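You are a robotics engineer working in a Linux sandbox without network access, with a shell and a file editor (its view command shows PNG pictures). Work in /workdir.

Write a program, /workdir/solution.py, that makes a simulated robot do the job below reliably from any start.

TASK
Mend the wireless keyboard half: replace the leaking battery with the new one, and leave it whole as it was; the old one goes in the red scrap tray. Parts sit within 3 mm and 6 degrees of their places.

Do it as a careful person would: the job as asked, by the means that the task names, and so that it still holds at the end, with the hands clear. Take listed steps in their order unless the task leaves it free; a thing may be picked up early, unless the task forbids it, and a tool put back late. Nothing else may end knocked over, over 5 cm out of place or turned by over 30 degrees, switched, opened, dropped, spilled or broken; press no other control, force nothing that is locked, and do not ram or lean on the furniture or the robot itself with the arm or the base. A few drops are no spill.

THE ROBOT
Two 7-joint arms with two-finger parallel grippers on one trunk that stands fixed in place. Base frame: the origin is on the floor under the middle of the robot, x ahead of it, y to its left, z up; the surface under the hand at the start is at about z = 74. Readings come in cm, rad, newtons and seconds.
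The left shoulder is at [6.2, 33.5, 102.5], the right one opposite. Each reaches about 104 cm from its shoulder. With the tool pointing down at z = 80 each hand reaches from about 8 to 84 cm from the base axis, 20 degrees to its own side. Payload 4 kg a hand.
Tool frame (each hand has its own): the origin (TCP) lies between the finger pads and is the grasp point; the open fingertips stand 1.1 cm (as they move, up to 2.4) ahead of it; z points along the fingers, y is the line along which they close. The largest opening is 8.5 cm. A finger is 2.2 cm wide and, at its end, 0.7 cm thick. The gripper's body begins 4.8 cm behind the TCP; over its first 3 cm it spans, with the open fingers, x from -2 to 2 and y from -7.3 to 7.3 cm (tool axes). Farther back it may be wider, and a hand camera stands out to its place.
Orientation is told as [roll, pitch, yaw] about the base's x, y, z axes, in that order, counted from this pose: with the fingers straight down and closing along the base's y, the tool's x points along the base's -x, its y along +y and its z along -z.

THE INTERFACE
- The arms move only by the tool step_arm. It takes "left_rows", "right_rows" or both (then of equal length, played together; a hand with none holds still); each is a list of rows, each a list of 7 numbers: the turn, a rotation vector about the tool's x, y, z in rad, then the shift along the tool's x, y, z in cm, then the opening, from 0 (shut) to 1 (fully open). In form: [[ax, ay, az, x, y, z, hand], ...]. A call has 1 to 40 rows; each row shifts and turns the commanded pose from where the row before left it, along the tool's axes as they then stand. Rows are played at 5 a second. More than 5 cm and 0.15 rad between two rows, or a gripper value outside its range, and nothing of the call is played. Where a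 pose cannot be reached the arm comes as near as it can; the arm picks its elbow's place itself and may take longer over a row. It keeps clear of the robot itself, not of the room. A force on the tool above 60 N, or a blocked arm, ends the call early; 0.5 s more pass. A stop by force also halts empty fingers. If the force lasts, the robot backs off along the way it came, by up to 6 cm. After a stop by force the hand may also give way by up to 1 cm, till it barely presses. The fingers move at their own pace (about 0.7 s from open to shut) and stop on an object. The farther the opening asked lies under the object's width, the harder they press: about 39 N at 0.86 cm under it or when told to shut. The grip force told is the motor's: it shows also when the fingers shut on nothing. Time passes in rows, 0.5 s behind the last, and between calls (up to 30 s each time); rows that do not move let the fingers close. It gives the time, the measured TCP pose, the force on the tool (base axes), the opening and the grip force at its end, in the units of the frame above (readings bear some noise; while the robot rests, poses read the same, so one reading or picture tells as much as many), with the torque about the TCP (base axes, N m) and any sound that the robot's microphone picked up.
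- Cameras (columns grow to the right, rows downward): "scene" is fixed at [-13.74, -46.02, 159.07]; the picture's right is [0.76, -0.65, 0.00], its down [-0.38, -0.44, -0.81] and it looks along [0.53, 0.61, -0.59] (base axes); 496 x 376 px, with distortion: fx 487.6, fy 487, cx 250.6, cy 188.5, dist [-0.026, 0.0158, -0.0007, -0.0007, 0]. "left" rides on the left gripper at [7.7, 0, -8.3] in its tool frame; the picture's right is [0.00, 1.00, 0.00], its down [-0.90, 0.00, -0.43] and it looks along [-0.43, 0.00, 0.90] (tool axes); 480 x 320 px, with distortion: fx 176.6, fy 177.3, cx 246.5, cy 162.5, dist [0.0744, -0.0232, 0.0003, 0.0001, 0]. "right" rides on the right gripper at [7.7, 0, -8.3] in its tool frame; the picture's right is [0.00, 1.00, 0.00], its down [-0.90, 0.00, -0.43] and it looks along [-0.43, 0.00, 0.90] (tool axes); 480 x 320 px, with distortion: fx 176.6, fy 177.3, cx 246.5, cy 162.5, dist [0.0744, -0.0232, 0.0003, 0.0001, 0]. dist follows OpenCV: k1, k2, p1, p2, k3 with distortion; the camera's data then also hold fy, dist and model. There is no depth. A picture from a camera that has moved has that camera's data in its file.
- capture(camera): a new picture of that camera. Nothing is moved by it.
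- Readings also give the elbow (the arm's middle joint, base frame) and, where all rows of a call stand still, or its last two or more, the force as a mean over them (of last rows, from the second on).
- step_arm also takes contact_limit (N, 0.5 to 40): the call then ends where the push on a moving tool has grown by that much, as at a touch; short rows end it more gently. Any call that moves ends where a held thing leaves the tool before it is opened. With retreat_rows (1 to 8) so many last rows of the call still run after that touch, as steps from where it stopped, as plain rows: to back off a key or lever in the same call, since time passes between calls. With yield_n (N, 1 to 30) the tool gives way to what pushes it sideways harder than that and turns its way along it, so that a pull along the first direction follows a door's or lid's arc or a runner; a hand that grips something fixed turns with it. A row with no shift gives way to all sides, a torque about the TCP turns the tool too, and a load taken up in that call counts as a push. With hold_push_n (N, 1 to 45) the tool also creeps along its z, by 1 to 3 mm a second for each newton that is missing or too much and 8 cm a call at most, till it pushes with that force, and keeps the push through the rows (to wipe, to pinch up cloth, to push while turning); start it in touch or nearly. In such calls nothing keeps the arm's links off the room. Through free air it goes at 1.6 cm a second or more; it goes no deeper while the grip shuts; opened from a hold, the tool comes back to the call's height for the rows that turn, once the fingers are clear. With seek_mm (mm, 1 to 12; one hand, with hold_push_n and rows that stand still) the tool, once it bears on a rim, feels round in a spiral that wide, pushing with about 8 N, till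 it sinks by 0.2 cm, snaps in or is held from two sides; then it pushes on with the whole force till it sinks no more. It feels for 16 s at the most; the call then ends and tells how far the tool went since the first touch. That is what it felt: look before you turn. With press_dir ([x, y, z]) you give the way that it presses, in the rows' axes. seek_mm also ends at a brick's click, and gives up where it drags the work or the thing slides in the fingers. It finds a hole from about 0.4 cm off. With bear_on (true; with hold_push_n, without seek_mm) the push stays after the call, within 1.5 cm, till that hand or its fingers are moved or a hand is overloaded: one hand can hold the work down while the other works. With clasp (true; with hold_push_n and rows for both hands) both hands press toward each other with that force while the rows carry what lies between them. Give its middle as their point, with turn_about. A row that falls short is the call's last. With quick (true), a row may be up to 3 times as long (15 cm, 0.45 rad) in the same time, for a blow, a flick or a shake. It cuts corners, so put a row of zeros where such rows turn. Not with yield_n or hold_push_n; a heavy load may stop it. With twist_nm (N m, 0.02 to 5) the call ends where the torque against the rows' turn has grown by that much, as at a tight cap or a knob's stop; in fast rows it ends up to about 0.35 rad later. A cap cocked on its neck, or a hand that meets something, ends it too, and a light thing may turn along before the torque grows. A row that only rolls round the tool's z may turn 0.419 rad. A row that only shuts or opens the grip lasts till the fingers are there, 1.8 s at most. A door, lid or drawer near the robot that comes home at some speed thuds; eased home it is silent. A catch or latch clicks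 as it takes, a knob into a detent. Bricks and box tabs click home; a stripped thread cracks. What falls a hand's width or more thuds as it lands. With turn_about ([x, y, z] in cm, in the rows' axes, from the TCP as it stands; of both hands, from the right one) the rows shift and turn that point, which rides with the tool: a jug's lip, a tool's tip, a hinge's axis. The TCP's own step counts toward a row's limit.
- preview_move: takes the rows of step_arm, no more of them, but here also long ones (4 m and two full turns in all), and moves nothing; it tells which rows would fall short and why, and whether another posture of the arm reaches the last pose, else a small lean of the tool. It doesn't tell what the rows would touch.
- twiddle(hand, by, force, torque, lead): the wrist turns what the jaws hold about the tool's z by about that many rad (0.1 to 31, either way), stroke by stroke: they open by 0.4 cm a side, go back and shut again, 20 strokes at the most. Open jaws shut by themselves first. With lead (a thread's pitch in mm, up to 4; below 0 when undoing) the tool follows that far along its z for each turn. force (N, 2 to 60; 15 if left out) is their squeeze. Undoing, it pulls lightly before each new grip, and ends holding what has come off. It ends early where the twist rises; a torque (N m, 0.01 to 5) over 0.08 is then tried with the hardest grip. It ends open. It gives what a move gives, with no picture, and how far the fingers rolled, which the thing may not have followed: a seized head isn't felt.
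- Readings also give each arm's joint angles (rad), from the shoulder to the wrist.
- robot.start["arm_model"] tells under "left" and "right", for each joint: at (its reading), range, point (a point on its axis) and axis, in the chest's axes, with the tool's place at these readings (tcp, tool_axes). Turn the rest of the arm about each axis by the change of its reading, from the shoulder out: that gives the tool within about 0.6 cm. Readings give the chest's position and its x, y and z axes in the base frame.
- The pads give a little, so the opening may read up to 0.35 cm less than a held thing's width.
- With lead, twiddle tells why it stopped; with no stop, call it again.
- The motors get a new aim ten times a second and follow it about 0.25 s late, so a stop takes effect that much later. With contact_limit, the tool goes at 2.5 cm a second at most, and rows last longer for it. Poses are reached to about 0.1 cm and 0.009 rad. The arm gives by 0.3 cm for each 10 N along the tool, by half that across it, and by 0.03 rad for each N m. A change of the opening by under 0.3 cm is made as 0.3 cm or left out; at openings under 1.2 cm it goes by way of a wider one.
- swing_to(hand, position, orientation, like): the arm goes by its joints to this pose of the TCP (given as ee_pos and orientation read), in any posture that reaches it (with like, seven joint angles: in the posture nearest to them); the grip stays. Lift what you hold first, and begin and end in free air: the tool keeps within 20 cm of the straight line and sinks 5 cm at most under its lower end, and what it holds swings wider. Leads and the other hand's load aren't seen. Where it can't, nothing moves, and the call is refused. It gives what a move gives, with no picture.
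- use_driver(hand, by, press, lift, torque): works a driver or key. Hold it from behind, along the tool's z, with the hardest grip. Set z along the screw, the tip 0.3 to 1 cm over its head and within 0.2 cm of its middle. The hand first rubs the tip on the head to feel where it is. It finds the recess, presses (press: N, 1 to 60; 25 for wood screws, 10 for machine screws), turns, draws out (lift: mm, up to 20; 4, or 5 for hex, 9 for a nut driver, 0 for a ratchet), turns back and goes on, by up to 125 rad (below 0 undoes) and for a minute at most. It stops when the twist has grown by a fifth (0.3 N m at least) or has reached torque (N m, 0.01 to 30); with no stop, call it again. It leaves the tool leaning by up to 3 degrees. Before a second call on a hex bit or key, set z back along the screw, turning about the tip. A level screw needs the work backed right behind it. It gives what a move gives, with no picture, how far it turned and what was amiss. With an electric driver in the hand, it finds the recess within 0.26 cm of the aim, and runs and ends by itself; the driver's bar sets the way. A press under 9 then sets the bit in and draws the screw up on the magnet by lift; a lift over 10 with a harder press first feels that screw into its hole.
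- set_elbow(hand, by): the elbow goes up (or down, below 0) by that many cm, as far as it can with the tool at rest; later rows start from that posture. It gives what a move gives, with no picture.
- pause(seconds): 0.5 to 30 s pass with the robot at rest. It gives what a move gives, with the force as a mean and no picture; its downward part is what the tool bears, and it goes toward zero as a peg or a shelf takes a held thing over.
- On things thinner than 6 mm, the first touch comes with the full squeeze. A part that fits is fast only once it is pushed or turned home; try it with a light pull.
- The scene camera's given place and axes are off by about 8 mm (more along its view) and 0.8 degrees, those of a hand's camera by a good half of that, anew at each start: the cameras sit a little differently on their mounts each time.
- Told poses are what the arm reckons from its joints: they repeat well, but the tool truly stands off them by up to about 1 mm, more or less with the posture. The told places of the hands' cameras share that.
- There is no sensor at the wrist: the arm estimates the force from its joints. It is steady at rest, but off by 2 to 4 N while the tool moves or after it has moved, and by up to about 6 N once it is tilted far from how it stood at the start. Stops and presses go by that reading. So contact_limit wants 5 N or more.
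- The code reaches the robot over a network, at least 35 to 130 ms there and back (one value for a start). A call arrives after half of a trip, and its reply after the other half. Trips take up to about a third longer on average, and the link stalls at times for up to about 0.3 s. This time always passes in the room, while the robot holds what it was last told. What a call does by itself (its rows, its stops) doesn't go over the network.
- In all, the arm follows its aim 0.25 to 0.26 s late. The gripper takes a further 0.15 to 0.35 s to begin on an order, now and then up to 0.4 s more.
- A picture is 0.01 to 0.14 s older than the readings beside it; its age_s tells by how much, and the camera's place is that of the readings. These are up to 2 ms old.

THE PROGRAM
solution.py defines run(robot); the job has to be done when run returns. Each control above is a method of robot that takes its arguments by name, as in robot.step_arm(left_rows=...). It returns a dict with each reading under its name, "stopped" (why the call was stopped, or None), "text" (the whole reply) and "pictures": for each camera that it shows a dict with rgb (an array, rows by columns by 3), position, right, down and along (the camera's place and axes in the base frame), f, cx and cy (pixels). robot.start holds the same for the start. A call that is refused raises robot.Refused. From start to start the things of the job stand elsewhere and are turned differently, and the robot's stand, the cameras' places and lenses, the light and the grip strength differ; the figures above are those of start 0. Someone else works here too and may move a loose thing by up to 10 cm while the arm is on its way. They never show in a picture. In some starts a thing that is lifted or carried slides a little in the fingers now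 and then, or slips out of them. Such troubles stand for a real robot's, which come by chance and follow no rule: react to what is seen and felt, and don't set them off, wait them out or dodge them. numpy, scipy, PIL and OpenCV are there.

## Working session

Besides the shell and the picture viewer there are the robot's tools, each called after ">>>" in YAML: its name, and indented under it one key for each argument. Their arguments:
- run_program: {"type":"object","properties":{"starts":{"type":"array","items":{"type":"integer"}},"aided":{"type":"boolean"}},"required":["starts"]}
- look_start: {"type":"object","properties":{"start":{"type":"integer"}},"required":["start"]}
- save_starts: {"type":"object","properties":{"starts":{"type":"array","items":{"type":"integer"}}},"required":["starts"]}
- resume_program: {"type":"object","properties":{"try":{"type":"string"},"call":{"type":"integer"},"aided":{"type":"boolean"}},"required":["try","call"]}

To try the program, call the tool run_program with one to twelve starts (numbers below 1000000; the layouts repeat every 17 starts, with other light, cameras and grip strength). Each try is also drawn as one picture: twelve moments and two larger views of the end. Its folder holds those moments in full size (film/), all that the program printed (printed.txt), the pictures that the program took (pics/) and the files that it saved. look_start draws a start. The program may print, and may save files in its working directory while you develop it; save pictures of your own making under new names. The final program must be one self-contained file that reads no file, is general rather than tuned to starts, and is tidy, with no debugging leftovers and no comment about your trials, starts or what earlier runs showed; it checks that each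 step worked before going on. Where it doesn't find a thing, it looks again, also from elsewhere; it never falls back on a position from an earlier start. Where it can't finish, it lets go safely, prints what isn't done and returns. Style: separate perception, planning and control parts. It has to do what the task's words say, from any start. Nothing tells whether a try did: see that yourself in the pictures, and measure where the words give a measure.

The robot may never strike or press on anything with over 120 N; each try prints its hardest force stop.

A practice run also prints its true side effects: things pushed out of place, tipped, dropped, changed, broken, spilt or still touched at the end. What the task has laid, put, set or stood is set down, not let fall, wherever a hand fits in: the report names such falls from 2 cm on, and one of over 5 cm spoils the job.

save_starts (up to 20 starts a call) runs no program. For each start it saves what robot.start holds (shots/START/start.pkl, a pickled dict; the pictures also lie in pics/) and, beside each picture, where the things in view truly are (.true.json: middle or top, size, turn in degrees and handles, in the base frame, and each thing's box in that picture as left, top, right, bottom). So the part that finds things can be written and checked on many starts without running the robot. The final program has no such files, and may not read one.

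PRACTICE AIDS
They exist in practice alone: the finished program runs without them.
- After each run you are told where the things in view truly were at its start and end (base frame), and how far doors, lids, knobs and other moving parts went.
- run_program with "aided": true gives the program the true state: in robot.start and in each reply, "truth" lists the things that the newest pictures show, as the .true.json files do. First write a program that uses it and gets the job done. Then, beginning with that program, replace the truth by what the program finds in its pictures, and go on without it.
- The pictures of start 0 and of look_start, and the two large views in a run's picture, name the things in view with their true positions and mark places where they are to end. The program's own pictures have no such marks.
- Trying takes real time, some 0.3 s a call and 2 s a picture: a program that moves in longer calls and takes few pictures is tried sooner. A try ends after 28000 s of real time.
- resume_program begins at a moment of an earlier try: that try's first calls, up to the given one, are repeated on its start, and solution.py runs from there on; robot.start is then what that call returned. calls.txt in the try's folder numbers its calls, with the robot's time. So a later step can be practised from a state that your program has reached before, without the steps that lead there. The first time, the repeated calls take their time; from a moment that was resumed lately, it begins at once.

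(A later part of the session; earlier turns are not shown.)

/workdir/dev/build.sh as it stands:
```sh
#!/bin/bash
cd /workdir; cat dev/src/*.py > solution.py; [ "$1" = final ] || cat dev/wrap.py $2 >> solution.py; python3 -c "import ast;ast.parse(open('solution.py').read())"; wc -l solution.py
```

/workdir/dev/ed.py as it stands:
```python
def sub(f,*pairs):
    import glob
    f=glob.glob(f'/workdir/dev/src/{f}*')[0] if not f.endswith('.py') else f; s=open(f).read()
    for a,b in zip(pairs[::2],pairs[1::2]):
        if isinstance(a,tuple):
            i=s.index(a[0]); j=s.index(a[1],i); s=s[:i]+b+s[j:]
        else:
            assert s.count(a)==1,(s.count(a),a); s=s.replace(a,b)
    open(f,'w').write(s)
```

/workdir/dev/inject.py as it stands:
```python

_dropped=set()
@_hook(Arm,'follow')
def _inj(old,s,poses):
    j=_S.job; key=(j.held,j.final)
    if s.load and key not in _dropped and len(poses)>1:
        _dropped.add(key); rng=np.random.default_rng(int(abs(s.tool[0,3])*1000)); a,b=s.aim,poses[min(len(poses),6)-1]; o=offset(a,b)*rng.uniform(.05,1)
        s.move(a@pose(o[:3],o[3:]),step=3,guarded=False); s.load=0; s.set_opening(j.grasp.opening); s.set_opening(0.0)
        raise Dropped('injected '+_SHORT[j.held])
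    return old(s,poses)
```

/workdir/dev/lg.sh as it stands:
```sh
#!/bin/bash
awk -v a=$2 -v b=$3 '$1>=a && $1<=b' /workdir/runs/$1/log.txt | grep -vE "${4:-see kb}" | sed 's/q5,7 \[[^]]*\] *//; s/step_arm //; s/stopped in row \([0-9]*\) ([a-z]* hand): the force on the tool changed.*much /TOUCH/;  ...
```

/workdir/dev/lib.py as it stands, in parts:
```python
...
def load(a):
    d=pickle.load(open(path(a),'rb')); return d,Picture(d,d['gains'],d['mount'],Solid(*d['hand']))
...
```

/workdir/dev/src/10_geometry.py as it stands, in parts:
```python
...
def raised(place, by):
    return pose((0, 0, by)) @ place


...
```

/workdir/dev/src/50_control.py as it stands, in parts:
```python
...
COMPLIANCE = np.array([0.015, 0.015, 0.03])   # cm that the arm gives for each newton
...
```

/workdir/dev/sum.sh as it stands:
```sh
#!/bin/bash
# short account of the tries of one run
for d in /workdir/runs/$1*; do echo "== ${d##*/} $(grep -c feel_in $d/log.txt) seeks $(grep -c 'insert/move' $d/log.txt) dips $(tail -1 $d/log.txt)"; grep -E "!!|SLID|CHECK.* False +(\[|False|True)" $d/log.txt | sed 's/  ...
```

```bash
cd /workdir; dev/sum.sh 018 10 150; grep -h "CHECK.* kb True" runs/018*/log.txt | sed 's/  */ /g' | cut -c1-150
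```

```text
== 018_start12 0 seeks 3 dips 173   236 END cpu 32
 68 116 hold old [-0.3 0.15 0.18 -2.26 -0.34 0.43] SLID
 90 145 hold new [ 0.14 -0.04 0.2 -1.17 -0.65 0.5 ] SLID
101 156 !! MOVED guard [53.4 29.5 75.4] -100.0 -> [51.3 35.5 75.4] -102.0 0
102 158 !! MOVED guard [51.3 35.5 75.4] -102.0 -> [50.8 36.8 75.4] -101.0 0
== 018_start13 0 seeks 4 dips 207   269 END cpu 26
 66 100 hold old [ 0.22 0.12 -0.01 -2.18 0. -0.34] SLID
 77 114 !! MOVED new [54.4 50.4 74.5] 86.0 -> [47.2 53.7 74.5] 85.0 0
 78 117 !! Setback the new battery has moved
111 167 CHECK new kb False [-12.17 -10.31 -1.71 -0. 0.01 -2.58] [-12.3 -10.18 -1.7 -0. -0. -2.58] False
== 018_start16 0 seeks 3 dips 163   207 END cpu 19
== 018_start2 0 seeks 3 dips 186   241 END cpu 17
 90 134 CHECK new kb False [-20.13 -0.16 -1.71 -0. -0. 1.87] [-20.09 -0.17 -1.7 0. 0. 1.87] False
== 018_start3 0 seeks 3 dips 188   239 END cpu 18
 88 128 CHECK new kb False [-15.05 11.21 -1.92 -0. 0. 2.8 ] [-14.91 11.27 -1.7 0. 0. 2.79] False
117 167 hold new [-0.17 0.05 -0.26 -0.12 -0.79 -0.42] SLID
== 018_start5 0 seeks 4 dips 234   303 END cpu 28
 95 147 CHECK new kb False [16.93 2.84 -1.66 0. 0. -0.77] [16.91 2.95 -1.7 0. 0. -0.75] False
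== 018_start6 0 seeks 3 dips 203   279 END cpu 27
 65 108 hold old [ 0.32 0.08 -0.04 2.4 -0.62 0.14] SLID
106 167 CHECK new kb False [-15.28 10.01 -1.55 -0. 0.01 2.49] [-15.33 10.1 -1.7 0. 0. 2.48] False
== 018_start8 0 seeks 3 dips 192   240 END cpu 16
 92 130 CHECK new kb False [-20.32 -4.01 -1.68 0. -0. 2.93] [-20.34 -4.1 -1.7 0. 0. 2.93] False
== 018_start9 0 seeks 3 dips 176   233 END cpu 28
 95 147 hold new [ 0.24 -0.06 -0.18 2.04 -0.02 0.4 ] SLID
 99 155 CHECK new kb True [-0.02 -0.01 -0.01 0. -0. -0.02] [-0.03 0.07 0. 0. 0. -0. ] False
131 188 CHECK board kb True [ 0.01 -0.01 -0. 0. 0. -0. ] [-0.03 0.07 0. 0. 0. -0. ] True
172 234 CHECK guard kb True [ 0.02 0. 0.02 -0. 0. 0. ] [-0.03 0.07 0. 0. 0. -0. ] True
144 204 CHECK new kb True [ 0.04 -0.05 0.04 -0. -0. -0. ] [ 0.04 -0.11 0. 0. 0. -0. ] False
178 237 CHECK board kb True [-0.01 0.01 0.02 -0. -0. 0. ] [-0.02 -0.02 0. 0. 0. -0. ] True
206 267 CHECK guard kb True [ 0.01 -0.05 0.09 0. -0.01 -0. ] [-0.02 -0.02 0. 0. 0. -0. ] True
101 144 CHECK new kb True [-0. 0.09 0.02 0. -0. -0. ] [-0.05 0. 0. 0. 0. 0. ] False
131 173 CHECK board kb True [ 0.01 -0.03 -0.07 0. 0.01 0. ] [-0.05 0. 0. 0. 0. 0. ] True
162 205 CHECK guard kb True [ 0.02 0.02 0.04 -0. -0. 0. ] [-0.05 0. 0. 0. 0. 0. ] True
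124 175 CHECK new kb True [-0.02 -0.04 0.03 0. -0. -0.01] [-0.04 -0.12 0. 0. 0. -0.02] False
154 206 CHECK board kb True [-0. -0.03 -0.04 0. 0. -0. ] [ 0.04 -0.01 0. 0. 0. -0. ] True
185 239 CHECK guard kb True [ 0.01 0.01 0.05 -0. -0. 0. ] [ 0.04 -0.01 0. 0. 0. -0. ] True
126 176 CHECK new kb True [ 0.05 0.07 0.01 0. -0. -0.01] [ 0.01 0.11 0. 0. 0. -0.02] False
156 205 CHECK board kb True [ 0.03 0.06 0.15 -0. -0.01 -0. ] [-0.04 0.02 0. 0. 0. 0. ] True
187 237 CHECK guard kb True [ 0.01 -0.03 -0.02 0. 0. 0. ] [-0.04 0.02 0. 0. 0. 0. ] True
120 178 CHECK new kb True [ 0. 0.04 0.01 0. -0. 0. ] [ 0.02 0.15 0. 0. 0. -0. ] False
153 213 CHECK board kb True [-0.02 -0.07 -0.01 0. 0. -0. ] [-0.04 0.07 0.1 0. 0. -0. ] False
203 265 CHECK board kb True [ 0.01 -0.02 -0. 0. -0. 0. ] [ 0.04 0.01 0. 0. 0. -0. ] True
233 301 CHECK guard kb True [ 0.01 -0. 0. 0. -0. 0. ] [ 0.04 0.01 0. 0. 0. -0. ] True
143 215 CHECK new kb True [ 0.01 0.15 0.13 0.02 0. -0.01] [-0.01 0.12 0. 0. 0. 0. ] False
170 243 CHECK board kb True [ 0.02 -0.02 -0.01 0. -0. -0. ] [ 0.05 -0.01 0. 0. 0. 0. ] True
202 277 CHECK guard kb True [ 0.03 0.01 0.02 -0. -0. 0. ] [ 0.05 -0.01 0. 0. 0. 0. ] True
131 178 CHECK new kb True [ 0.04 -0.09 0. 0. -0. 0.01] [-0.03 -0.07 0. 0. 0. 0.02] False
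160 207 CHECK board kb True [ 0.01 -0.01 0.01 -0. -0. -0. ] [-0.01 0.03 0. 0. 0. 0. ] True
191 238 CHECK guard kb True [ 0.03 -0.02 -0. -0. -0.01 0. ] [-0.01 0.03 0. 0. 0. 0. ] True
107 158 CHECK new kb True [ 0.05 -0.08 0.05 -0. -0. 0.01] [ 0.01 -0.01 0. 0. 0. -0. ] False
138 189 CHECK board kb True [ 0.01 0.05 -0.05 -0. 0. -0. ] [ 0.01 -0.01 0. 0. 0. -0. ] True
175 231 CHECK guard kb True [-0. -0.03 -0.02 0. -0. 0. ] [ 0.01 -0.01 0. 0. 0. -0. ] True
```

View /workdir/runs/018_start5/film.png

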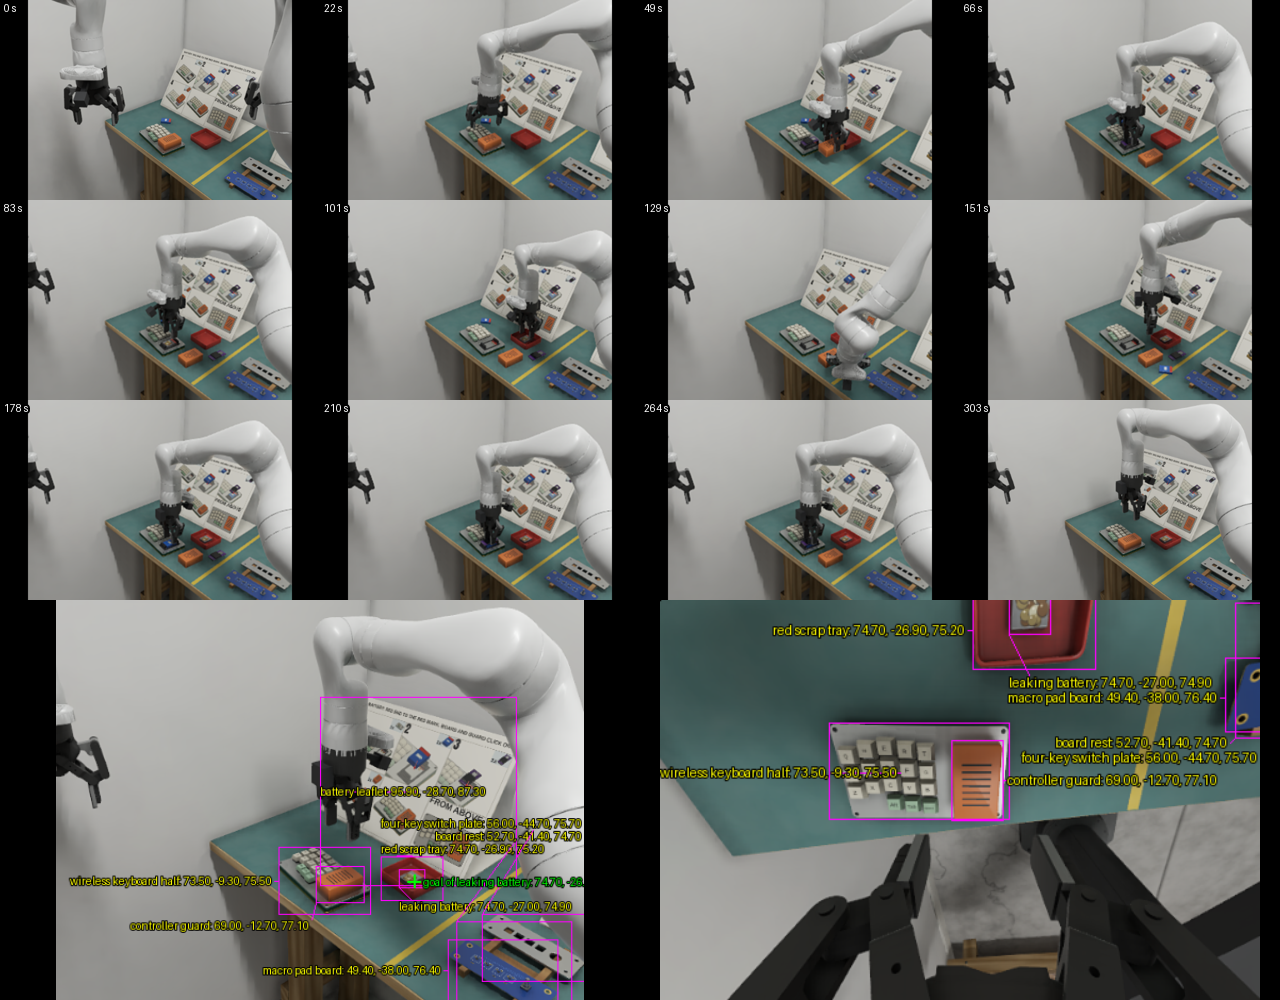

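```bash
cd /workdir; dev/lg.sh 018_start5 112 204 "see kb" 175
```

```text
112 170 insert/align/move [69.04 -12.76 79.19] 127 F [-0.5 -0.2 -0.3] w 3.0 
113 170 insert/align/move [69.04 -12.76 79.18] 127 F [-0.5 -0.2 -0.3] w 3.0 
114 171 insert/align/move [69.08 -12.89 79.19] 127 F [-0.5 0.1 -0.3] w 3.0 
115 172 insert/align/move [69.09 -12.86 79.25] 127 F [-0.6 -0.1 -0.7] w 3.0 
116 175 put/insert/move [69.1 -12.82 78.64] 127 F [0.0 -0.7 1.7] w 3.0 stopped in row 12 (right hand): the force on the tool changed by as mu 
117 175 hold new [ 0.04 0.03 0.03 0.74 0.23 -0.54] err [ 0.12 -0.05 0.13 0.81 0.3 -0.14] tilt 1 seat [ 0.04 0.06 0.06 0.55 0.36 -0.37] 
118 177 put/let_go/set_opening [69.1 -12.82 78.65] 127 F [0.1 -0.6 0.8] w 4.28 
119 178 let_go/rise/move [69.04 -12.78 80.15] 127 F [-0.7 0.7 -0.3] w 4.28 
120 178 see new err [ 0.09 -0.06 0.18 0.25 -0.11 0.46] tilt 0 0.1s
120 178 CHECK new kb True [ 0. 0.04 0.01 0. -0. 0. ] [ 0.02 0.15 0. 0. 0. -0. ] False
120 178 STEP board kb
120 178 grasp board lean 0 across True final True
121 180 travel/rise/move [69.05 -12.8 82.65] 127 F [0.1 0.6 0.3] w 4.28 
122 182 pick/travel/follow [64.91 -30.15 82.67] 127 F [-0.9 0.4 -0.1] w 4.28 
123 182 see board err [0.1 0.06 0.11 0. 0. 0.43] tilt 0 0.1s
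123 182 grasp board lean 0 across True final True
124 184 bring/pick/move [65.09 -30.3 78.31] 127 F [0.3 -0.2 1.0] w 4.28 
125 184 see board err [0.1 0.03 0.11 0. 0. 0.32] tilt 0 0.1s
126 186 bring/pick/move [65.07 -30.22 76.75] 127 F [-1.3 0.9 1.9] w 4.28 
127 188 bring/pick/set_opening [65.07 -30.22 76.77] 127 F [-1.5 0.9 2.1] w 3.0 
128 190 pick/rise/move [65.11 -30.24 80.85] 127 F [-1.1 0.2 0.0] w 3.0 
129 190 hold board [ 0.09 -0.03 0.04 -0.44 0.11 0.47] err [ 0.1 -0.04 0.12 -0.5 0.29 -0.33] tilt 0 
130 192 carry/travel/follow [69.02 -12.8 80.68] 127 F [0.4 0.0 0.4] w 3.0 
131 192 hold board [ 0.02 0.03 0.01 0.62 -0.14 -0.08] err [ 0.1 -0.02 0.16 0.86 -0.2 0.19] tilt 1 seat [ 0.09 0.04 1.37 0.72 -0.19 -0. ] 
132 194 bring/put/move [69.04 -12.77 80.11] 127 F [-0.3 0.7 0.3] w 3.0 
133 194 hold board [-0.02 -0.01 -0.05 -0.36 0.3 0.09] err [ 0.11 0.01 0.14 -0.36 0.1 0.28] tilt 0 seat [ 0.04 -0.03 0.75 -0.48 0.16 0.09] 
134 195 insert/align/move [69.01 -12.74 79.92] 127 F [-0.3 0.5 0.9] w 3.0 
135 196 insert/align/move [69.03 -12.76 79.96] 127 F [-0.3 0.6 0.9] w 3.0 
136 197 insert/align/move [69.03 -12.76 79.95] 127 F [-0.3 0.6 1.0] w 3.0 
137 198 insert/align/move [69.13 -12.83 79.98] 127 F [-0.2 0.7 1.4] w 3.0 
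138 199 insert/align/move [69.1 -12.79 79.94] 127 F [-0.1 0.6 1.4] w 3.0 
139 202 put/insert/move [69.09 -12.73 79.49] 127 F [-0.3 0.5 2.0] w 3.0 stopped in row 11 (right hand): the force on the tool changed by as mu 
140 202 hold board [ 0. 0.01 0.02 0.51 0.39 -0.24] err [ 0.13 -0.02 0.14 0.84 0.72 0.04] tilt 0 seat [-0.04 0.01 0.17 0.66 0.63 -0.16] 
141 203 insert/push_home/move [69.1 -12.72 79.48] 127 F [-1.0 0.0 4.2] w 3.0 
142 204 insert/push_home/move [69.11 -12.72 79.48] 127 F [-1.7 -0.2 5.7] w 3.0 
143 204 insert/push_home/move [69.11 -12.72 79.48] 127 F [-2.4 -0.5 7.1] w 3.0 
144 205 insert/push_home/move [69.11 -12.72 79.47] 127 F [-3.3 0.1 9.7] w 3.0 
145 206 insert/push_home/move [69.11 -12.72 79.47] 127 F [-4.1 -1.2 11.3] w 3.0 
146 207 insert/push_home/move [69.11 -12.72 79.47] 127 F [-5.0 -0.6 13.8] w 3.0 
147 208 insert/push_home/move [69.11 -12.72 79.46] 127 F [-5.7 -0.8 15.3] w 3.0 
148 209 insert/push_home/move [69.11 -12.72 79.46] 127 F [-6.7 -1.2 18.0] w 3.0 
149 210 insert/push_home/move [69.11 -12.72 79.45] 127 F [-7.4 -1.4 19.5] w 3.0 
150 210 put/ease_off/move [69.1 -12.72 79.47] 127 F [-2.5 0.2 12.1] w 3.0 
151 212 put/let_go/set_opening [69.09 -12.73 79.49] 127 F [0.0 0.4 1.1] w 4.28 
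152 213 let_go/rise/move [69.0 -12.78 80.46] 127 F [-0.2 0.8 -0.7] w 4.28 
153 213 see board err [ 0.12 -0.08 -0.01 0.25 0.06 0.1 ] tilt 0 0.1s
153 213 CHECK board kb True [-0.02 -0.07 -0.01 0. 0. -0. ] [-0.04 0.07 0.1 0. 0. -0. ] False
154 215 travel/rise/move [69.0 -12.74 82.57] 127 F [0.1 -0.8 -0.9] w 4.28 
155 216 press/travel/follow [68.98 -12.77 82.52] 127 F [0.1 -0.9 -0.7] w 4.28 
157 217 press/travel/follow [68.98 -12.85 82.55] 127 F [-0.1 -0.6 0.2] w 4.28 
158 219 arrived/press/set_opening [69.01 -12.84 82.59] 127 F [-0.2 -0.5 0.0] w 0.0 
159 224 arrived/press/move [68.96 -12.79 80.49] 127 F [0.3 0.4 2.4] w 0.0 stopped in row 18 (right hand): the force on the tool changed by as mu 
160 225 press/push_home/move [68.96 -12.78 80.48] 127 F [-0.5 0.0 4.7] w 0.0 
161 226 press/push_home/move [68.96 -12.78 80.48] 127 F [-1.1 -0.3 6.2] w 0.0 
162 226 press/push_home/move [68.96 -12.78 80.47] 127 F [-1.6 -0.5 7.6] w 0.0 
163 227 press/push_home/move [68.96 -12.78 80.47] 127 F [-2.8 -1.0 10.4] w 0.0 
164 228 press/push_home/move [68.96 -12.78 80.47] 127 F [-3.4 -1.2 11.7] w 0.0 
165 229 press/push_home/move [68.97 -12.78 80.46] 127 F [-4.4 -1.6 14.5] w 0.0 
166 230 press/push_home/move [68.97 -12.78 80.46] 127 F [-5.1 -1.9 15.9] w 0.0 
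167 230 press/push_home/move [68.97 -12.78 80.45] 127 F [-6.1 -2.4 18.5] w 0.0 
168 231 press/push_home/move [68.97 -12.78 80.44] 127 F [-6.7 -2.6 20.0] w 0.0 
169 233 press/rise/move [69.0 -12.83 81.63] 127 F [0.1 -0.3 0.9] w 0.0 
170 234 arrived/press/set_opening [69.0 -12.83 81.63] 127 F [0.2 -0.4 0.9] w 4.31 
170 234 grasp board lean 0 across True final True
171 235 travel/rise/move [69.0 -12.82 82.5] 127 F [0.1 0.7 0.2] w 4.31 
172 236 pick/travel/follow [69.01 -12.74 82.56] 127 F [-0.3 0.9 0.8] w 4.31 
173 236 see board err [0.11 0.12 0.39 0. 0. 0.13] tilt 0 loose 0.3s
173 236 grasp board lean 0 across True final True
174 238 bring/pick/move [69.15 -12.88 81.37] 127 F [0.1 0.0 0.8] w 4.31 
175 238 see board err [0.13 0.12 0.4 0. 0. 0.23] tilt 0 loose 0.2s
176 240 bring/pick/move [69.05 -12.85 79.81] 127 F [-0.2 0.5 0.7] w 4.31 
177 242 bring/pick/set_opening [69.08 -12.81 79.83] 127 F [0.9 1.3 1.2] w 2.97 
178 243 pick/rise/move [69.04 -12.96 80.9] 127 F [-0.9 -0.1 0.2] w 2.97 
179 243 hold board [ 0.05 -0.02 -0.12 0.52 0.33 -0.18] err [0.03 0.15 0.25 0.41 0.33 0.05] tilt 1 seat [ 0.16 0.18 1.36 0.3 0.47 -0.16] 
180 244 carry/travel/follow [69.15 -12.7 80.91] 127 F [-0.8 -0.1 0.3] w 2.97 
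181 244 hold board [ 0.04 -0.01 0.01 -0.2 0.33 0.09] err [ 0.1 0.16 0.27 -0.09 0.26 0.14] tilt 0 seat [-0.02 0.02 1.38 -0.2 0.4 -0.07] 
182 246 bring/put/move [69.08 -12.69 80.25] 127 F [-0.4 -0.3 0.3] w 2.97 
183 246 hold board [-0.06 0.01 0.06 0.05 0.19 -0.2 ] err [ 0.06 0.04 0.28 0.02 -0.24 -0.01] tilt 1 seat [-0.01 -0. 0.79 -0.12 -0.1 -0.2 ] 
184 247 insert/align/move [69.13 -12.69 80.13] 127 F [0.2 -0.5 1.2] w 2.97 
185 248 insert/align/move [69.12 -12.68 80.14] 127 F [0.0 -0.3 0.7] w 2.97 
186 249 insert/align/move [69.12 -12.68 80.14] 127 F [0.0 -0.3 0.6] w 2.97 
187 250 insert/align/move [69.12 -12.68 80.14] 127 F [0.0 -0.3 0.6] w 2.97 
188 250 insert/align/move [69.12 -12.68 80.14] 127 F [0.0 -0.3 0.7] w 2.97 
189 253 put/insert/move [69.1 -12.76 79.82] 127 F [0.1 0.1 1.3] w 2.97 stopped in row 9 (right hand): the force on the tool changed by as muc 
190 253 hold board [-0.02 -0.01 -0.09 -0.11 0.65 -0.02] err [0.06 0.11 0.26 0.15 0.82 0.15] tilt 0 seat [ 0. 0.06 0.21 -0.05 0.97 -0.14] 
191 254 insert/push_home/move [69.09 -12.76 79.82] 127 F [1.5 -0.3 3.2] w 2.97 
192 255 insert/push_home/move [69.09 -12.76 79.81] 127 F [0.7 -1.5 4.6] w 2.97 
193 256 insert/push_home/move [69.09 -12.76 79.81] 127 F [0.5 -0.4 5.7] w 2.97 
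194 257 insert/push_home/move [69.09 -12.76 79.81] 127 F [-0.4 -0.9 8.4] w 2.97 
195 258 insert/push_home/move [69.1 -12.75 79.8] 127 F [-0.9 -1.0 9.8] w 2.97 
196 258 insert/push_home/move [69.12 -12.74 79.8] 127 F [-1.8 -1.3 12.4] w 2.97 
197 259 insert/push_home/move [69.13 -12.73 79.8] 127 F [-2.8 -1.6 14.0] w 2.97 
198 260 insert/push_home/move [69.13 -12.72 79.79] 127 F [-4.0 -2.1 16.6] w 2.97 
199 261 insert/push_home/move [69.12 -12.77 79.72] 127 F [-4.3 -2.7 17.5] w 2.97 ['heard: snap']
200 262 put/ease_off/move [69.11 -12.77 79.72] 127 F [0.7 -0.3 11.1] w 2.97 
201 264 put/let_go/set_opening [69.11 -12.77 79.72] 127 F [-0.1 0.5 0.4] w 4.31 
202 265 let_go/rise/move [68.93 -12.76 80.73] 127 F [-0.6 0.5 -0.2] w 4.31 
203 265 see board err [ 0.07 0.02 0.11 0.19 -0.14 0.29] tilt 0 0.1s
203 265 CHECK board kb True [ 0.01 -0.02 -0. 0. -0. 0. ] [ 0.04 0.01 0. 0. 0. -0. ] True
203 265 STEP guard kb
203 265 grasp guard lean 0 across True final True
204 266 travel/rise/move [69.01 -12.72 82.55] 127 F [0.0 -0.1 -0.3] w 4.31 
```

```bash
cd /workdir; for d in runs/018*; do echo "== $d"; grep -E "push_home" $d/log.txt | sed -E 's/.* F \[([^]]*)\].*q5,7 \[[^]]*\](.*)/\1\2/' | awk -F', ' '{printf "%s | ", $3} END {print ""}' | sed 's/  */ /g; s/heard: //g'; done
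```

```text
== runs/018_start12
5.4 | 7.3 | 10.5 | 12.2 | 13.8 | 16.9 | 18.6 | 20.3 ['snap'] | 4.6 | 6.4 | 7.8 | 11.1 | 12.8 | 16.0 | 17.5 | 19.8 ['snap'] | 
== runs/018_start13
2.5 | 7.2 | 9.3 | 14.2 | 16.2 | 18.1 ['snap'] | 3.3 | 6.0 | 8.4 | 12.8 | 14.9 ['snap'] | 
== runs/018_start16
5.9 | 8.4 | 10.5 | 14.8 | 17.0 | 19.6 ['snap'] | 3.2 | 7.0 | 9.8 | 13.4 | 15.6 | 18.0 ['snap'] | 
== runs/018_start2
3.7 | 5.8 | 7.9 | 11.8 | 13.8 | 16.5 ['snap'] | 6.1 | 7.8 | 9.8 | 13.7 | 15.7 | 16.8 ['snap'] | 
== runs/018_start3
4.3 | 8.0 | 10.1 | 14.0 | 16.2 | 19.6 ['snap'] | 4.1 | 6.6 | 8.3 | 12.4 | 14.4 | 18.5 ['snap'] | 
== runs/018_start5
4.2 | 5.7 | 7.1 | 9.7 | 11.3 | 13.8 | 15.3 | 18.0 | 19.5 | 4.7 | 6.2 | 7.6 | 10.4 | 11.7 | 14.5 | 15.9 | 18.5 | 20.0 | 3.2 | 4.6 | 5.7 | 8.4 | 9.8 | 12.4 | 14.0 | 16.6 | 17.5 ['snap'] | 4.3 | 5.8 | 7.1 | 9.8 | 11.2 | 13.9 | 15.3 | 18.0 | 17.3 ['snap'] | 
== runs/018_start6
1.6 | 3.5 | 5.1 | 8.8 | 10.5 | 12.1 | 15.6 ['snap'] | 2.0 | 3.9 | 5.4 | 9.0 | 10.7 | 13.9 | 15.4 ['snap'] | 
== runs/018_start8
4.9 | 7.1 | 9.0 | 12.7 | 14.6 | 15.5 ['snap'] | 3.8 | 5.8 | 7.5 | 11.2 | 13.1 | 15.5 ['snap'] | 
== runs/018_start9
3.2 | 8.4 | 10.3 | 14.9 | 15.2 ['snap'] | 3.0 | 7.9 | 9.9 | 14.9 | 16.2 ['snap'] | 
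```

```bash
cd /workdir/dev; python3 - <<'E'
from ed import sub
sub('50','for _ in range(9):\n            if self.clicked','for _ in range(16):\n            if self.clicked','raised(self.aim, -5 * COMPLIANCE[2])','raised(self.aim, -0.2)')
E
./build.sh x dev/inject.py
```

```text
1564 solution.py
```

>>> run_program:
  starts: [4,10,11,14]
  aided: true

```text
start 4: the program ran to its end; ended at 394 s after 266 calls; force stops 0; side effects: none; picture: runs/019_start4/film.png
truly, at the start (base frame, cm): wireless keyboard half middle [36.4, 25.1, 75.5], turned -79.0 degrees; new battery middle [47.5, 21.1, 74.5], turned -5.0 degrees; controller guard middle [37.5, 19.6, 77.1], turned -79.0 degrees; red scrap tray top [45.0, 5.0, 74.4], turned -90.0 degrees; red scrap tray middle [45.0, 5.0, 75.2], turned -90.0 degrees; macro pad board middle [36.8, -17.0, 76.4], turned -89.0 degrees; four-key switch plate middle [46.2, -17.0, 75.7], turned -91.0 degrees; board rest middle [41.5, -17.0, 74.7], turned -90.0 degrees; battery leaflet middle [63.6, 20.0, 87.3], turned -90.0 degrees
truly, at the end (base frame, cm): wireless keyboard half middle [36.4, 25.1, 75.5], turned -79.0 degrees; new battery middle [37.4, 19.6, 76.2], turned -79.0 degrees; controller board middle [43.3, 14.3, 74.7], turned -80.0 degrees; controller guard middle [35.2, 13.2, 75.4], turned -82.0 degrees; leaking battery middle [44.8, 5.0, 74.9], turned -90.0 degrees; red scrap tray top [45.0, 5.0, 74.4], turned -90.0 degrees; red scrap tray middle [45.0, 5.0, 75.2], turned -90.0 degrees; battery leaflet middle [63.6, 20.0, 87.3], turned -90.0 degrees; macro pad leaflet middle [63.7, -35.5, 87.3], turned -90.0 degrees; macro pad base middle [45.0, -37.5, 75.7], turned -90.0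 degrees; four-key switch plate middle [46.2, -17.0, 75.7], turned -91.0 degrees; board rest middle [41.5, -17.0, 74.7], turned -90.0 degrees; macro pad board middle [36.8, -17.0, 76.4], turned -89.0 degrees
Stopped: there is no room to grip the controller board. Not done: click the controller board back on; click the guard back on.

start 10: the program ran to its end; ended at 650 s after 416 calls; force stops 0; side effects: none; picture: runs/019_start10/film.png
truly, at the start (base frame, cm): wireless keyboard half middle [48.9, 29.0, 75.5], turned -83.0 degrees; new battery middle [61.4, 24.3, 74.5], turned 145.0 degrees; controller guard middle [49.5, 23.5, 77.1], turned -83.0 degrees; red scrap tray top [60.0, 10.0, 74.4], turned -90.0 degrees; macro pad board middle [51.8, -12.0, 76.4], turned -89.0 degrees; board rest middle [56.5, -12.0, 74.7], turned -90.0 degrees; four-key switch plate middle [61.2, -12.0, 75.7], turned -91.0 degrees; red scrap tray middle [60.0, 10.0, 75.2], turned -90.0 degrees
truly, at the end (base frame, cm): 
Stopped: stopped in row 4 (left hand): the arm was blocked (upper arm on something outside); the commanded pose is now the measured one. Not done: put the leaking battery in the scrap tray; put the new battery in; click the controller board back on; click the guard back on.

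start 11: the program ran to its end; ended at 583 s after 404 calls; force stops 0; side effects: none; picture: runs/019_start11/film.png
truly, at the start (base frame, cm): wireless keyboard half middle [54.1, 21.6, 75.5], turned -100.0 degrees; new battery middle [49.5, 36.1, 74.5], turned 46.0 degrees; controller guard middle [53.1, 16.1, 77.1], turned -100.0 degrees; red scrap tray top [55.0, 5.0, 74.4], turned -90.0 degrees; macro pad board middle [46.8, -17.0, 76.4], turned -89.0 degrees; board rest middle [51.5, -17.0, 74.7], turned -90.0 degrees; red scrap tray middle [55.0, 5.0, 75.2], turned -90.0 degrees; four-key switch plate middle [56.2, -17.0, 75.7], turned -91.0 degrees; battery leaflet middle [72.2, 21.9, 87.3], turned -90.0 degrees
truly, at the end (base frame, cm): wireless keyboard half middle [54.1, 21.6, 75.5], turned -100.0 degrees; new battery middle [49.5, 36.1, 74.5], turned 46.0 degrees; controller board middle [43.0, 20.5, 74.7], turned -98.0 degrees; controller guard middle [44.5, 8.4, 75.4], turned -93.0 degrees; leaking battery middle [54.4, 10.4, 75.5], turned 90.0 degrees; red scrap tray top [55.0, 5.0, 74.4], turned -90.0 degrees; battery leaflet middle [72.2, 21.9, 87.3], turned -90.0 degrees; red scrap tray middle [55.0, 5.0, 75.2], turned -90.0 degrees; macro pad base middle [55.0, -37.5, 75.7], turned -90.0 degrees; macro pad leaflet middle [73.7, -35.5, 87.3], turned -90.0 degrees; macro pad board middle [46.8, -17.0, 76.4], turned -89.0 degrees; board rest middle [51.5, -17.0, 74.7], turned -90.0 degrees; four-key switch plate middle [56.2, -17.0, 75.7], turned -91.0 degrees
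Stopped: stopped in row 6 (left hand): the arm was blocked (upper arm on something outside); the commanded pose is now the measured one. Not done: put the leaking battery in the scrap tray; put the new battery in; click the controller board back on; click the guard back on.

start 14: the program ran to its end; ended at 767 s after 520 calls; force stops 0; side effects: none; picture: runs/019_start14/film.png
truly, at the start (base frame, cm): wireless keyboard half middle [47.6, 23.2, 75.5], turned -96.0 degrees; new battery middle [58.1, 28.4, 74.5], turned 82.0 degrees; controller guard middle [47.1, 17.6, 77.1], turned -96.0 degrees; red scrap tray top [55.0, 5.0, 74.4], turned -90.0 degrees; red scrap tray middle [55.0, 5.0, 75.2], turned -90.0 degrees; macro pad board middle [46.8, -17.0, 76.4], turned -89.0 degrees; board rest middle [51.5, -17.0, 74.7], turned -90.0 degrees; four-key switch plate middle [56.2, -17.0, 75.7], turned -91.0 degrees; battery leaflet middle [73.4, 22.0, 87.3], turned -90.0 degrees
truly, at the end (base frame, cm): wireless keyboard half middle [47.6, 23.2, 75.5], turned -96.0 degrees; controller board middle [57.5, 17.9, 74.7], turned -82.0 degrees; controller guard middle [44.7, 8.6, 75.4], turned 84.0 degrees; leaking battery middle [49.6, 11.9, 75.5], turned 84.0 degrees; red scrap tray top [55.0, 5.0, 74.4], turned -90.0 degrees; red scrap tray middle [55.0, 5.0, 75.2], turned -90.0 degrees; macro pad base middle [55.0, -37.5, 75.7], turned -90.0 degrees; macro pad leaflet middle [73.7, -35.5, 87.3], turned -90.0 degrees; battery leaflet middle [73.4, 22.0, 87.3], turned -90.0 degrees; four-key switch plate middle [56.2, -17.0, 75.7], turned -91.0 degrees; macro pad board middle [46.8, -17.0, 76.4], turned -89.0 degrees; board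 rest middle [51.5, -17.0, 74.7], turned -90.0 degrees
Stopped: the leaking battery does not stay where it is seen. Not done: put the leaking battery in the scrap tray; put the new battery in; click the controller board back on; click the guard back on.
```

```bash
cd /workdir; dev/sum.sh 019 30 140
```

```text
== 019_start10 0 seeks 0 dips 416   650 END cpu 134
 33 72 !! Dropped injected guard
 47 88 !! Dropped injected board
 49 90 CHECK board - False False
 58 103 hold board [ 0.08 -0.12 -0.33 0.17 0. -1.26] SLID
 78 129 !! Dropped injected old
101 161 CHECK old tray False False
101 161 CHECK old - False False
149 228 !! Setback the leaking battery does not stay where it is seen
150 228 CHECK old tray False False
150 228 CHECK old - False False
197 298 !! Setback the leaking battery does not stay where it is seen
198 298 CHECK old tray False False
198 298 CHECK old - False False
225 342 !! Setback the leaking battery does not stay where it is seen
226 342 CHECK old tray False False
226 342 CHECK old - False False
277 423 !! Setback the leaking battery does not stay where it is seen
278 423 CHECK old tray False False
278 423 CHECK old - False False
317 486 !! Setback the leaking battery does not stay where it is seen
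318 486 CHECK old tray False False
318 486 CHECK old - False False
348 541 !! Setback the leaking battery does not stay where it is seen
349 541 CHECK old tray False False
349 541 CHECK old - False False
362 558 !! Setback the fingers did not shut on the leaking battery
363 558 CHECK old tray False False
363 558 CHECK old - False False
411 638 !! Setback the leaking battery does not stay where it is seen
412 638 CHECK old tray False False
== 019_start11 0 seeks 0 dips 404   583 END cpu 97
 33 59 !! Dropped injected guard
 35 60 CHECK guard - False False
 74 114 !! Dropped injected board
 76 115 CHECK board - False False
 86 128 hold board [-0.14 -0.13 -0.17 -0.65 0.34 -0.13] SLID
106 153 !! Dropped injected old
129 183 CHECK old tray False False
129 183 CHECK old - False False
136 192 !! Setback the leaking battery has moved
137 192 CHECK old tray False False
137 192 CHECK old - False False
184 257 !! Setback the leaking battery does not stay where it is seen
185 257 CHECK old tray False False
185 257 CHECK old - False False
193 268 !! Setback the fingers did not shut on the leaking battery
194 268 CHECK old tray False False
194 268 CHECK old - False False
255 357 !! Setback the leaking battery does not stay where it is seen
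263 371 CHECK old tray False False
263 371 CHECK old - False False
275 386 !! Setback the fingers did not shut on the leaking battery
276 386 CHECK old tray False False
276 386 CHECK old - False False
295 414 !! Setback the fingers did not shut on the leaking battery
307 430 CHECK old tray False False
307 430 CHECK old - False False
339 490 !! Setback stopped in row 6 (left hand): the arm was blocked (upper arm on something outside); the commanded pose is now the measure
375 541 !! Setback stopped in row 5 (left hand): the arm was blocked (upper arm on something outside); the commanded pose is now the measure
403 582 !! Setback stopped in row 6 (left hand): the arm was blocked (upper arm on something outside); the commanded pose is now the measure
403 582 !! Unfinished stopped in row 6 (left hand): the arm was blocked (upper arm on something outside); the commanded pose is now the meas
== 019_start14 0 seeks 0 dips 520   767 END cpu 132
 33 60 !! Dropped injected guard
 35 62 CHECK guard - False False
 66 102 !! Dropped injected board
 68 104 CHECK board - False False
 98 144 !! Dropped injected old
100 145 CHECK old tray False False
100 145 CHECK old - False False
127 185 !! Setback the leaking battery does not stay where it is seen
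149 216 CHECK old tray False False
149 216 CHECK old - False False
190 282 !! Setback the leaking battery does not stay where it is seen
191 282 CHECK old tray False False
191 282 CHECK old - False False
248 366 !! Setback the leaking battery does not stay where it is seen
249 366 CHECK old tray False False
249 366 CHECK old - False False
286 425 !! Setback the leaking battery does not stay where it is seen
287 425 CHECK old tray False False
287 425 CHECK old - False False
367 540 !! Setback the leaking battery does not stay where it is seen
368 540 CHECK old tray False False
368 540 CHECK old - False False
396 590 !! Setback there is no room to grip the leaking battery
397 590 CHECK old tray False False
397 590 CHECK old - False False
397 590 !! Setback there is no room to grip the leaking battery
398 590 CHECK old tray False False
398 590 CHECK old - False False
476 705 !! Setback the leaking battery does not stay where it is seen
480 708 CHECK old tray False False
== 019_start4 0 seeks 1 dips 266   394 END cpu 49
 39 80 !! Dropped injected guard
 53 98 !! Dropped injected board
 67 116 !! Dropped injected old
 69 117 CHECK old tray False False
 69 117 CHECK old - False False
 87 144 !! Setback the fingers met something beside the leaking battery
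105 170 CHECK old tray False False
105 170 CHECK old - False False
139 217 !! Setback the leaking battery does not stay where it is seen
140 217 CHECK old tray False False
140 217 CHECK old - False False
172 260 !! Setback the leaking battery does not stay where it is seen
173 260 CHECK old tray False False
173 260 CHECK old - False False
184 276 !! Dropped injected old
186 277 CHECK old tray False False
237 354 !! Dropped injected new
239 355 CHECK new kb False [ 0.34 9.22 -1.65 0. -0. 1.19] [ 0.37 9.23 -1.7 0. 0. 1.2 ] False
265 387 !! Setback there is no room to grip the controller board
265 387 !! Unfinished there is no room to grip the controller board
```

View /workdir/runs/019_start10/film.png

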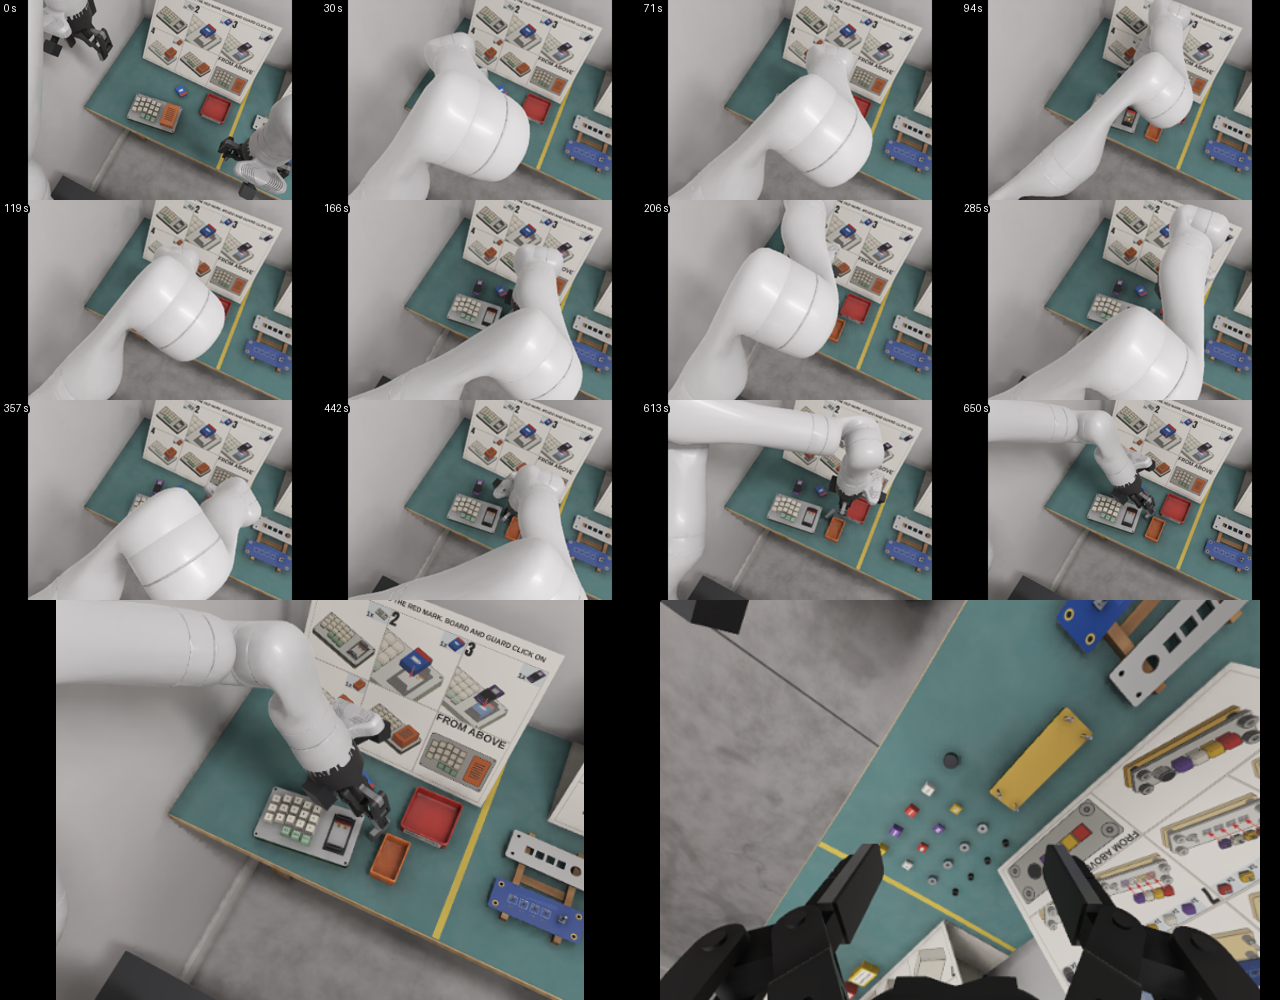

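```bash
cd /workdir/dev; cat lib.py c.py w.py loc.py; for s in 4 10 11 14; do echo == $s; grep -E "see (old|guard|board|new).*loose" ../runs/019_start$s/log.txt | sed 's/  */ /g' | awk '{print $1,$4,$(NF-2)}' | uniq -f1 | tr '\n' ';'; echo; done
```

```text
import pickle,json,time,glob,sys,os
exec(''.join(open(f).read() for f in sorted(glob.glob('/workdir/dev/src/*.py'))))
np.set_printoptions(precision=2,suppress=True,linewidth=200)
SH=dict(kb=KEYBOARD,new=NEW_BATTERY,tray=TRAY,guard=GUARD,board=BOARD,old=OLD_BATTERY)
PAL={MAT:(120,120,0),ORANGE:(0,140,255),RED:(0,0,220),BLUE:(255,60,0),PURPLE:(200,0,170),GREEN:(0,255,0),YELLOW:(0,255,255),LIGHT:(200,200,200),DARK:(20,20,20)}
def tp(t): return pose([*t['centre'][:2],t['foot_top_z'][0]],np.radians(t['yaw'])*UP)
def path(a):
    if ':' not in a: return a
    r,n=a.split(':'); return sorted(glob.glob(f'/workdir/runs/{r}/p{int(n):03d}.pkl' if '_' in r else f'/workdir/runs/*_start{r}/p{int(n):03d}.pkl'))[-1]
def load(a):
    d=pickle.load(open(path(a),'rb')); return d,Picture(d,d['gains'],d['mount'],Solid(*d['hand']))
def tile(p,c,r,size=380,labels=False,marks=()):
    if labels:
        im=np.zeros(p.colours.shape+(3,),np.uint8)
        for k,v in PAL.items(): im[p.colours==k]=v
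    else: im=np.uint8(np.clip(p.rgb[:,:,::-1]/1.5,0,1)**.75*255)
    s=size/2/r; M=np.array([[s,0,size/2-s*c[0]],[0,s,size/2-s*c[1]]]); im=cv2.warpAffine(im,M,(size,size),flags=cv2.INTER_NEAREST if labels else cv2.INTER_CUBIC)
    for u in marks: cv2.circle(im,tuple(np.rint((M@[*u,1])*16).astype(int)),20,(0,255,0),-1,cv2.LINE_AA,4)
    return im
def save(ims,k=5):
    k=min(k,len(ims))
    while len(ims)%k: ims.append(ims[0]*0)
    cv2.imwrite('/workdir/dev/m.png',np.vstack([np.hstack(ims[i:i+k]) for i in range(0,len(ims),k)]))
exec(open('/workdir/dev/lib.py').read())
A=[]
for a in sys.argv[1:]:
    f,n=a.rsplit(':',1); d,p=load(f); sh=SH[n]
    P=d['places'][n] if n not in d['truth'] else tp(d['truth'][n])
    u=p.project(apply(P,np.vstack([block_points(b,99) for b in sh.boxes]))); c=(u.max(0)+u.min(0))/2; r=np.ptp(u,axis=0).max()*1.1
    A.append(tile(p,c,r,280))
save(A)
exec(open('/workdir/dev/lib.py').read())
A=[];B=[]
for a in sys.argv[1:]:
    d,p=load(a); A.append(np.ascontiguousarray(d['rgb'][:,:,::-1])); B.append(tile(p,(240,240),240,480,True)[:320])
save(A+B,len(A))
# re-run World.locate on saved pictures: start:call:name[:fresh]
exec(open('/workdir/dev/lib.py').read())
class FB(Bench):
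    def __init__(s,d): s.level=d['level']; s.frame=d['frame']; s.depth=d['depth']
A=[];B=[]
_f=follow
def follow(p,sh,e,fr,sol,strict=False):
    r=_f(p,sh,e,fr,sol,strict)
    if os.environ.get('V') and (norm(offset(T,e)[:2])<3 or r[1]):
        w=Window(p,sh,e[:3,3],norm(sh.size[:2])/2+.8,sol); (m,),(v,)=w._paint(r[0][None]); c=m==np.arange(len(w.right))[:,None]
        print('  ',offset(T,e),offset(T,r[0]),r[1] and round(r[1],2),[(c&k).sum(1).tolist() for k in(v,v&w.right,v&w.wrong)],round(fit_edges(p,sh,r[0],e,fr,sol)[1]))
    return r
for a in sys.argv[1:]:
    r,c,n,*x=a.split(':'); d,p=load(r+':'+c); sh=SH[n]; W=World(FB(d)); W.places={SH[k]:v for k,v in d['places'].items()}; W.hosts={SH[k]:KEYBOARD for k in d['seated']}
    W.tumbled={SH[k] for k in d.get('tumbled',[n])}; t=d['truth'][n]; T=tp(t)
    if x: W.places.pop(sh); W.tumbled.add(sh)
    ok=W.locate(p,sh); F=W.places.get(sh,T)
    print(a,ok and (apply(F,sh.size[2]/2*UP)-t['centre'],np.degrees(offset(T,F)[3:]).round()),'tilt',t['tilt'],t['foot_top_z'])
    u=p.project(apply(T,np.vstack([block_points(b,99) for b in sh.boxes]))); c=(u.max(0)+u.min(0))/2; r=np.ptp(u,axis=0).max()*.9
    A.append(tile(p,c,r,260,marks=p.project(apply(F,sh.edges[::2,:3])) if ok else [])); B.append(tile(p,c,r,260,labels=True))
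save(A+B,len(A))
== 4
41 guard 0;55 board 0;69 old 23;186 old 0;239 new 0;265 board 0;
== 10
35 guard 180;49 board 32;80 old FOUND;98 old 0;101 old FOUND;117 old 0;119 old FOUND;132 old 0;134 old FOUND;145 old 0;161 old FOUND;175 old 0;180 old FOUND;193 old 0;208 old FOUND;215 old 0;239 old FOUND;244 old 0;253 old FOUND;277 old 0;295 old FOUND;313 old 0;390 old FOUND;409 old 0;
== 11
35 guard 27;76 board 31;108 old FOUND;126 old 90;129 old FOUND;132 old 90;136 old FOUND;137 old 90;140 old FOUND;153 old 90;160 old FOUND;177 old 90;205 old FOUND;222 old 90;229 old FOUND;248 old 90;256 old FOUND;263 old 90;279 old FOUND;281 old 90;296 old FOUND;307 old 90;313 old FOUND;
== 14
35 guard 180;68 board 17;100 old 135;119 old FOUND;124 old 135;128 old FOUND;149 old 135;172 old FOUND;187 old 135;196 old FOUND;208 old 135;211 old FOUND;218 old 135;228 old FOUND;242 old 135;254 old FOUND;259 old 135;277 old FOUND;286 old 135;292 old FOUND;310 old 135;318 old FOUND;325 old 135;332 old FOUND;345 old 135;348 old FOUND;364 old 135;383 old FOUND;394 old 135;402 old FOUND;416 old 135;425 old FOUND;440 old 135;443 old FOUND;459 old 135;462 old FOUND;476 old 135;480 old FOUND;483 old 135;496 old FOUND;510 old 135;
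```

```bash
cd /workdir/dev; python3 c.py 019_start10:35:guard 019_start10:49:board 019_start10:80:old 019_start10:101:old 019_start11:35:guard 019_start11:76:board 019_start11:108:old 019_start11:136:old 019_start14:35:guard 019_start14:68:board 019_start14:100:old 019_start14:119:old 019_start4:69:old 019_start4:239:new 019_start4:265:board; python3 -c "
import pickle
d=pickle.load(open('../runs/019_start14/p100.pkl','rb')); print(d['truth']['old'])
d=pickle.load(open('../runs/019_start10/p101.pkl','rb')); print(d['truth']['old'])"; ./lg.sh 019_start10 28 36 xx;  ./lg.sh 019_start10 73 80 xx
```

```text
{'name': 'leaking battery', 'centre': [49.6, 11.9, 75.5], 'size': [3.0, 4.4, 1.1], 'yaw': 84.0, 'tilt': 135, 'foot_top_z': [74.0, 76.9]}
{'name': 'leaking battery', 'centre': [54.8, 16.6, 78.5], 'size': [3.0, 4.4, 1.1], 'yaw': -86.0, 'tilt': 0, 'foot_top_z': [78.0, 79.1]}
 28 64 bring/pick/set_opening [49.45 23.46 78.93] -173 F [-1.0 0.8 0.8] w 4.61 
 29 66 pick/rise/move [49.47 23.31 82.11] -173 F [-1.7 0.1 -0.8] w 4.61 ['heard: pop']
 30 66 hold guard [ 0.07 0. 0.02 0.27 0.02 -0.02] err [ 0.19 -0.11 0.06 0.62 -0.39 -0.01] tilt 1 seat [ 0.25 0.02 3.21 0.44 -0.38 0.1 ] 
 31 68 carry/travel/move [49.4 19.72 82.05] -173 F [0.0 0.4 -0.2] w 4.61 
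 32 70 carry/travel/set_opening [49.4 19.7 82.06] -173 F [-0.3 0.2 0.1] w 5.92 
 33 72 carry/travel/set_opening [49.4 19.7 82.07] -173 F [-0.2 0.2 0.2] w 0.0 
 33 72 !! Dropped injected guard
 34 73 note_drop/rise/move [49.42 19.75 85.11] -173 F [-0.5 0.7 -1.2] w 0.0 
 35 73 see guard err [-0.21 0.15 0.02 0. -0. 0.59] tilt 180 loose 0.5s
 35 73 CHECK guard - True False
 35 73 STEP board -
 35 73 grasp board lean 0 across True final False
 36 75 pick/travel/follow [49.47 23.39 82.44] -173 F [-0.1 0.1 0.8] w 0.0 
 73 122 bring/pick/set_opening [49.45 23.38 78.49] -173 F [-1.5 2.2 1.3] w 3.0 
 74 124 pick/rise/move [49.4 23.26 80.83] -173 F [0.9 -0.4 0.6] w 3.0 
 75 124 hold old [ 0.09 -0.03 -0.08 -0.27 -0.15 0.19] err [ 0.2 -0.11 -0.03 -0.11 -0.25 -0.08] tilt 0 seat [ 0.21 -0.09 2.26 -0.32 -0.32 0.07] 
 76 125 carry/travel/move [54.7 16.64 80.78] -176 F [-0.4 -0.6 0.2] w 3.0 
 77 127 carry/travel/set_opening [54.69 16.69 80.81] -177 F [-0.3 -0.3 0.3] w 4.28 
 78 129 carry/travel/set_opening [54.69 16.69 80.81] -177 F [-0.3 -0.5 0.3] w 0.0 
 78 129 !! Dropped injected old
 79 130 note_drop/rise/move [54.67 16.63 83.83] -177 F [-0.2 0.0 0.3] w 0.0 
 80 130 see old NOT FOUND loose 2.2s
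```

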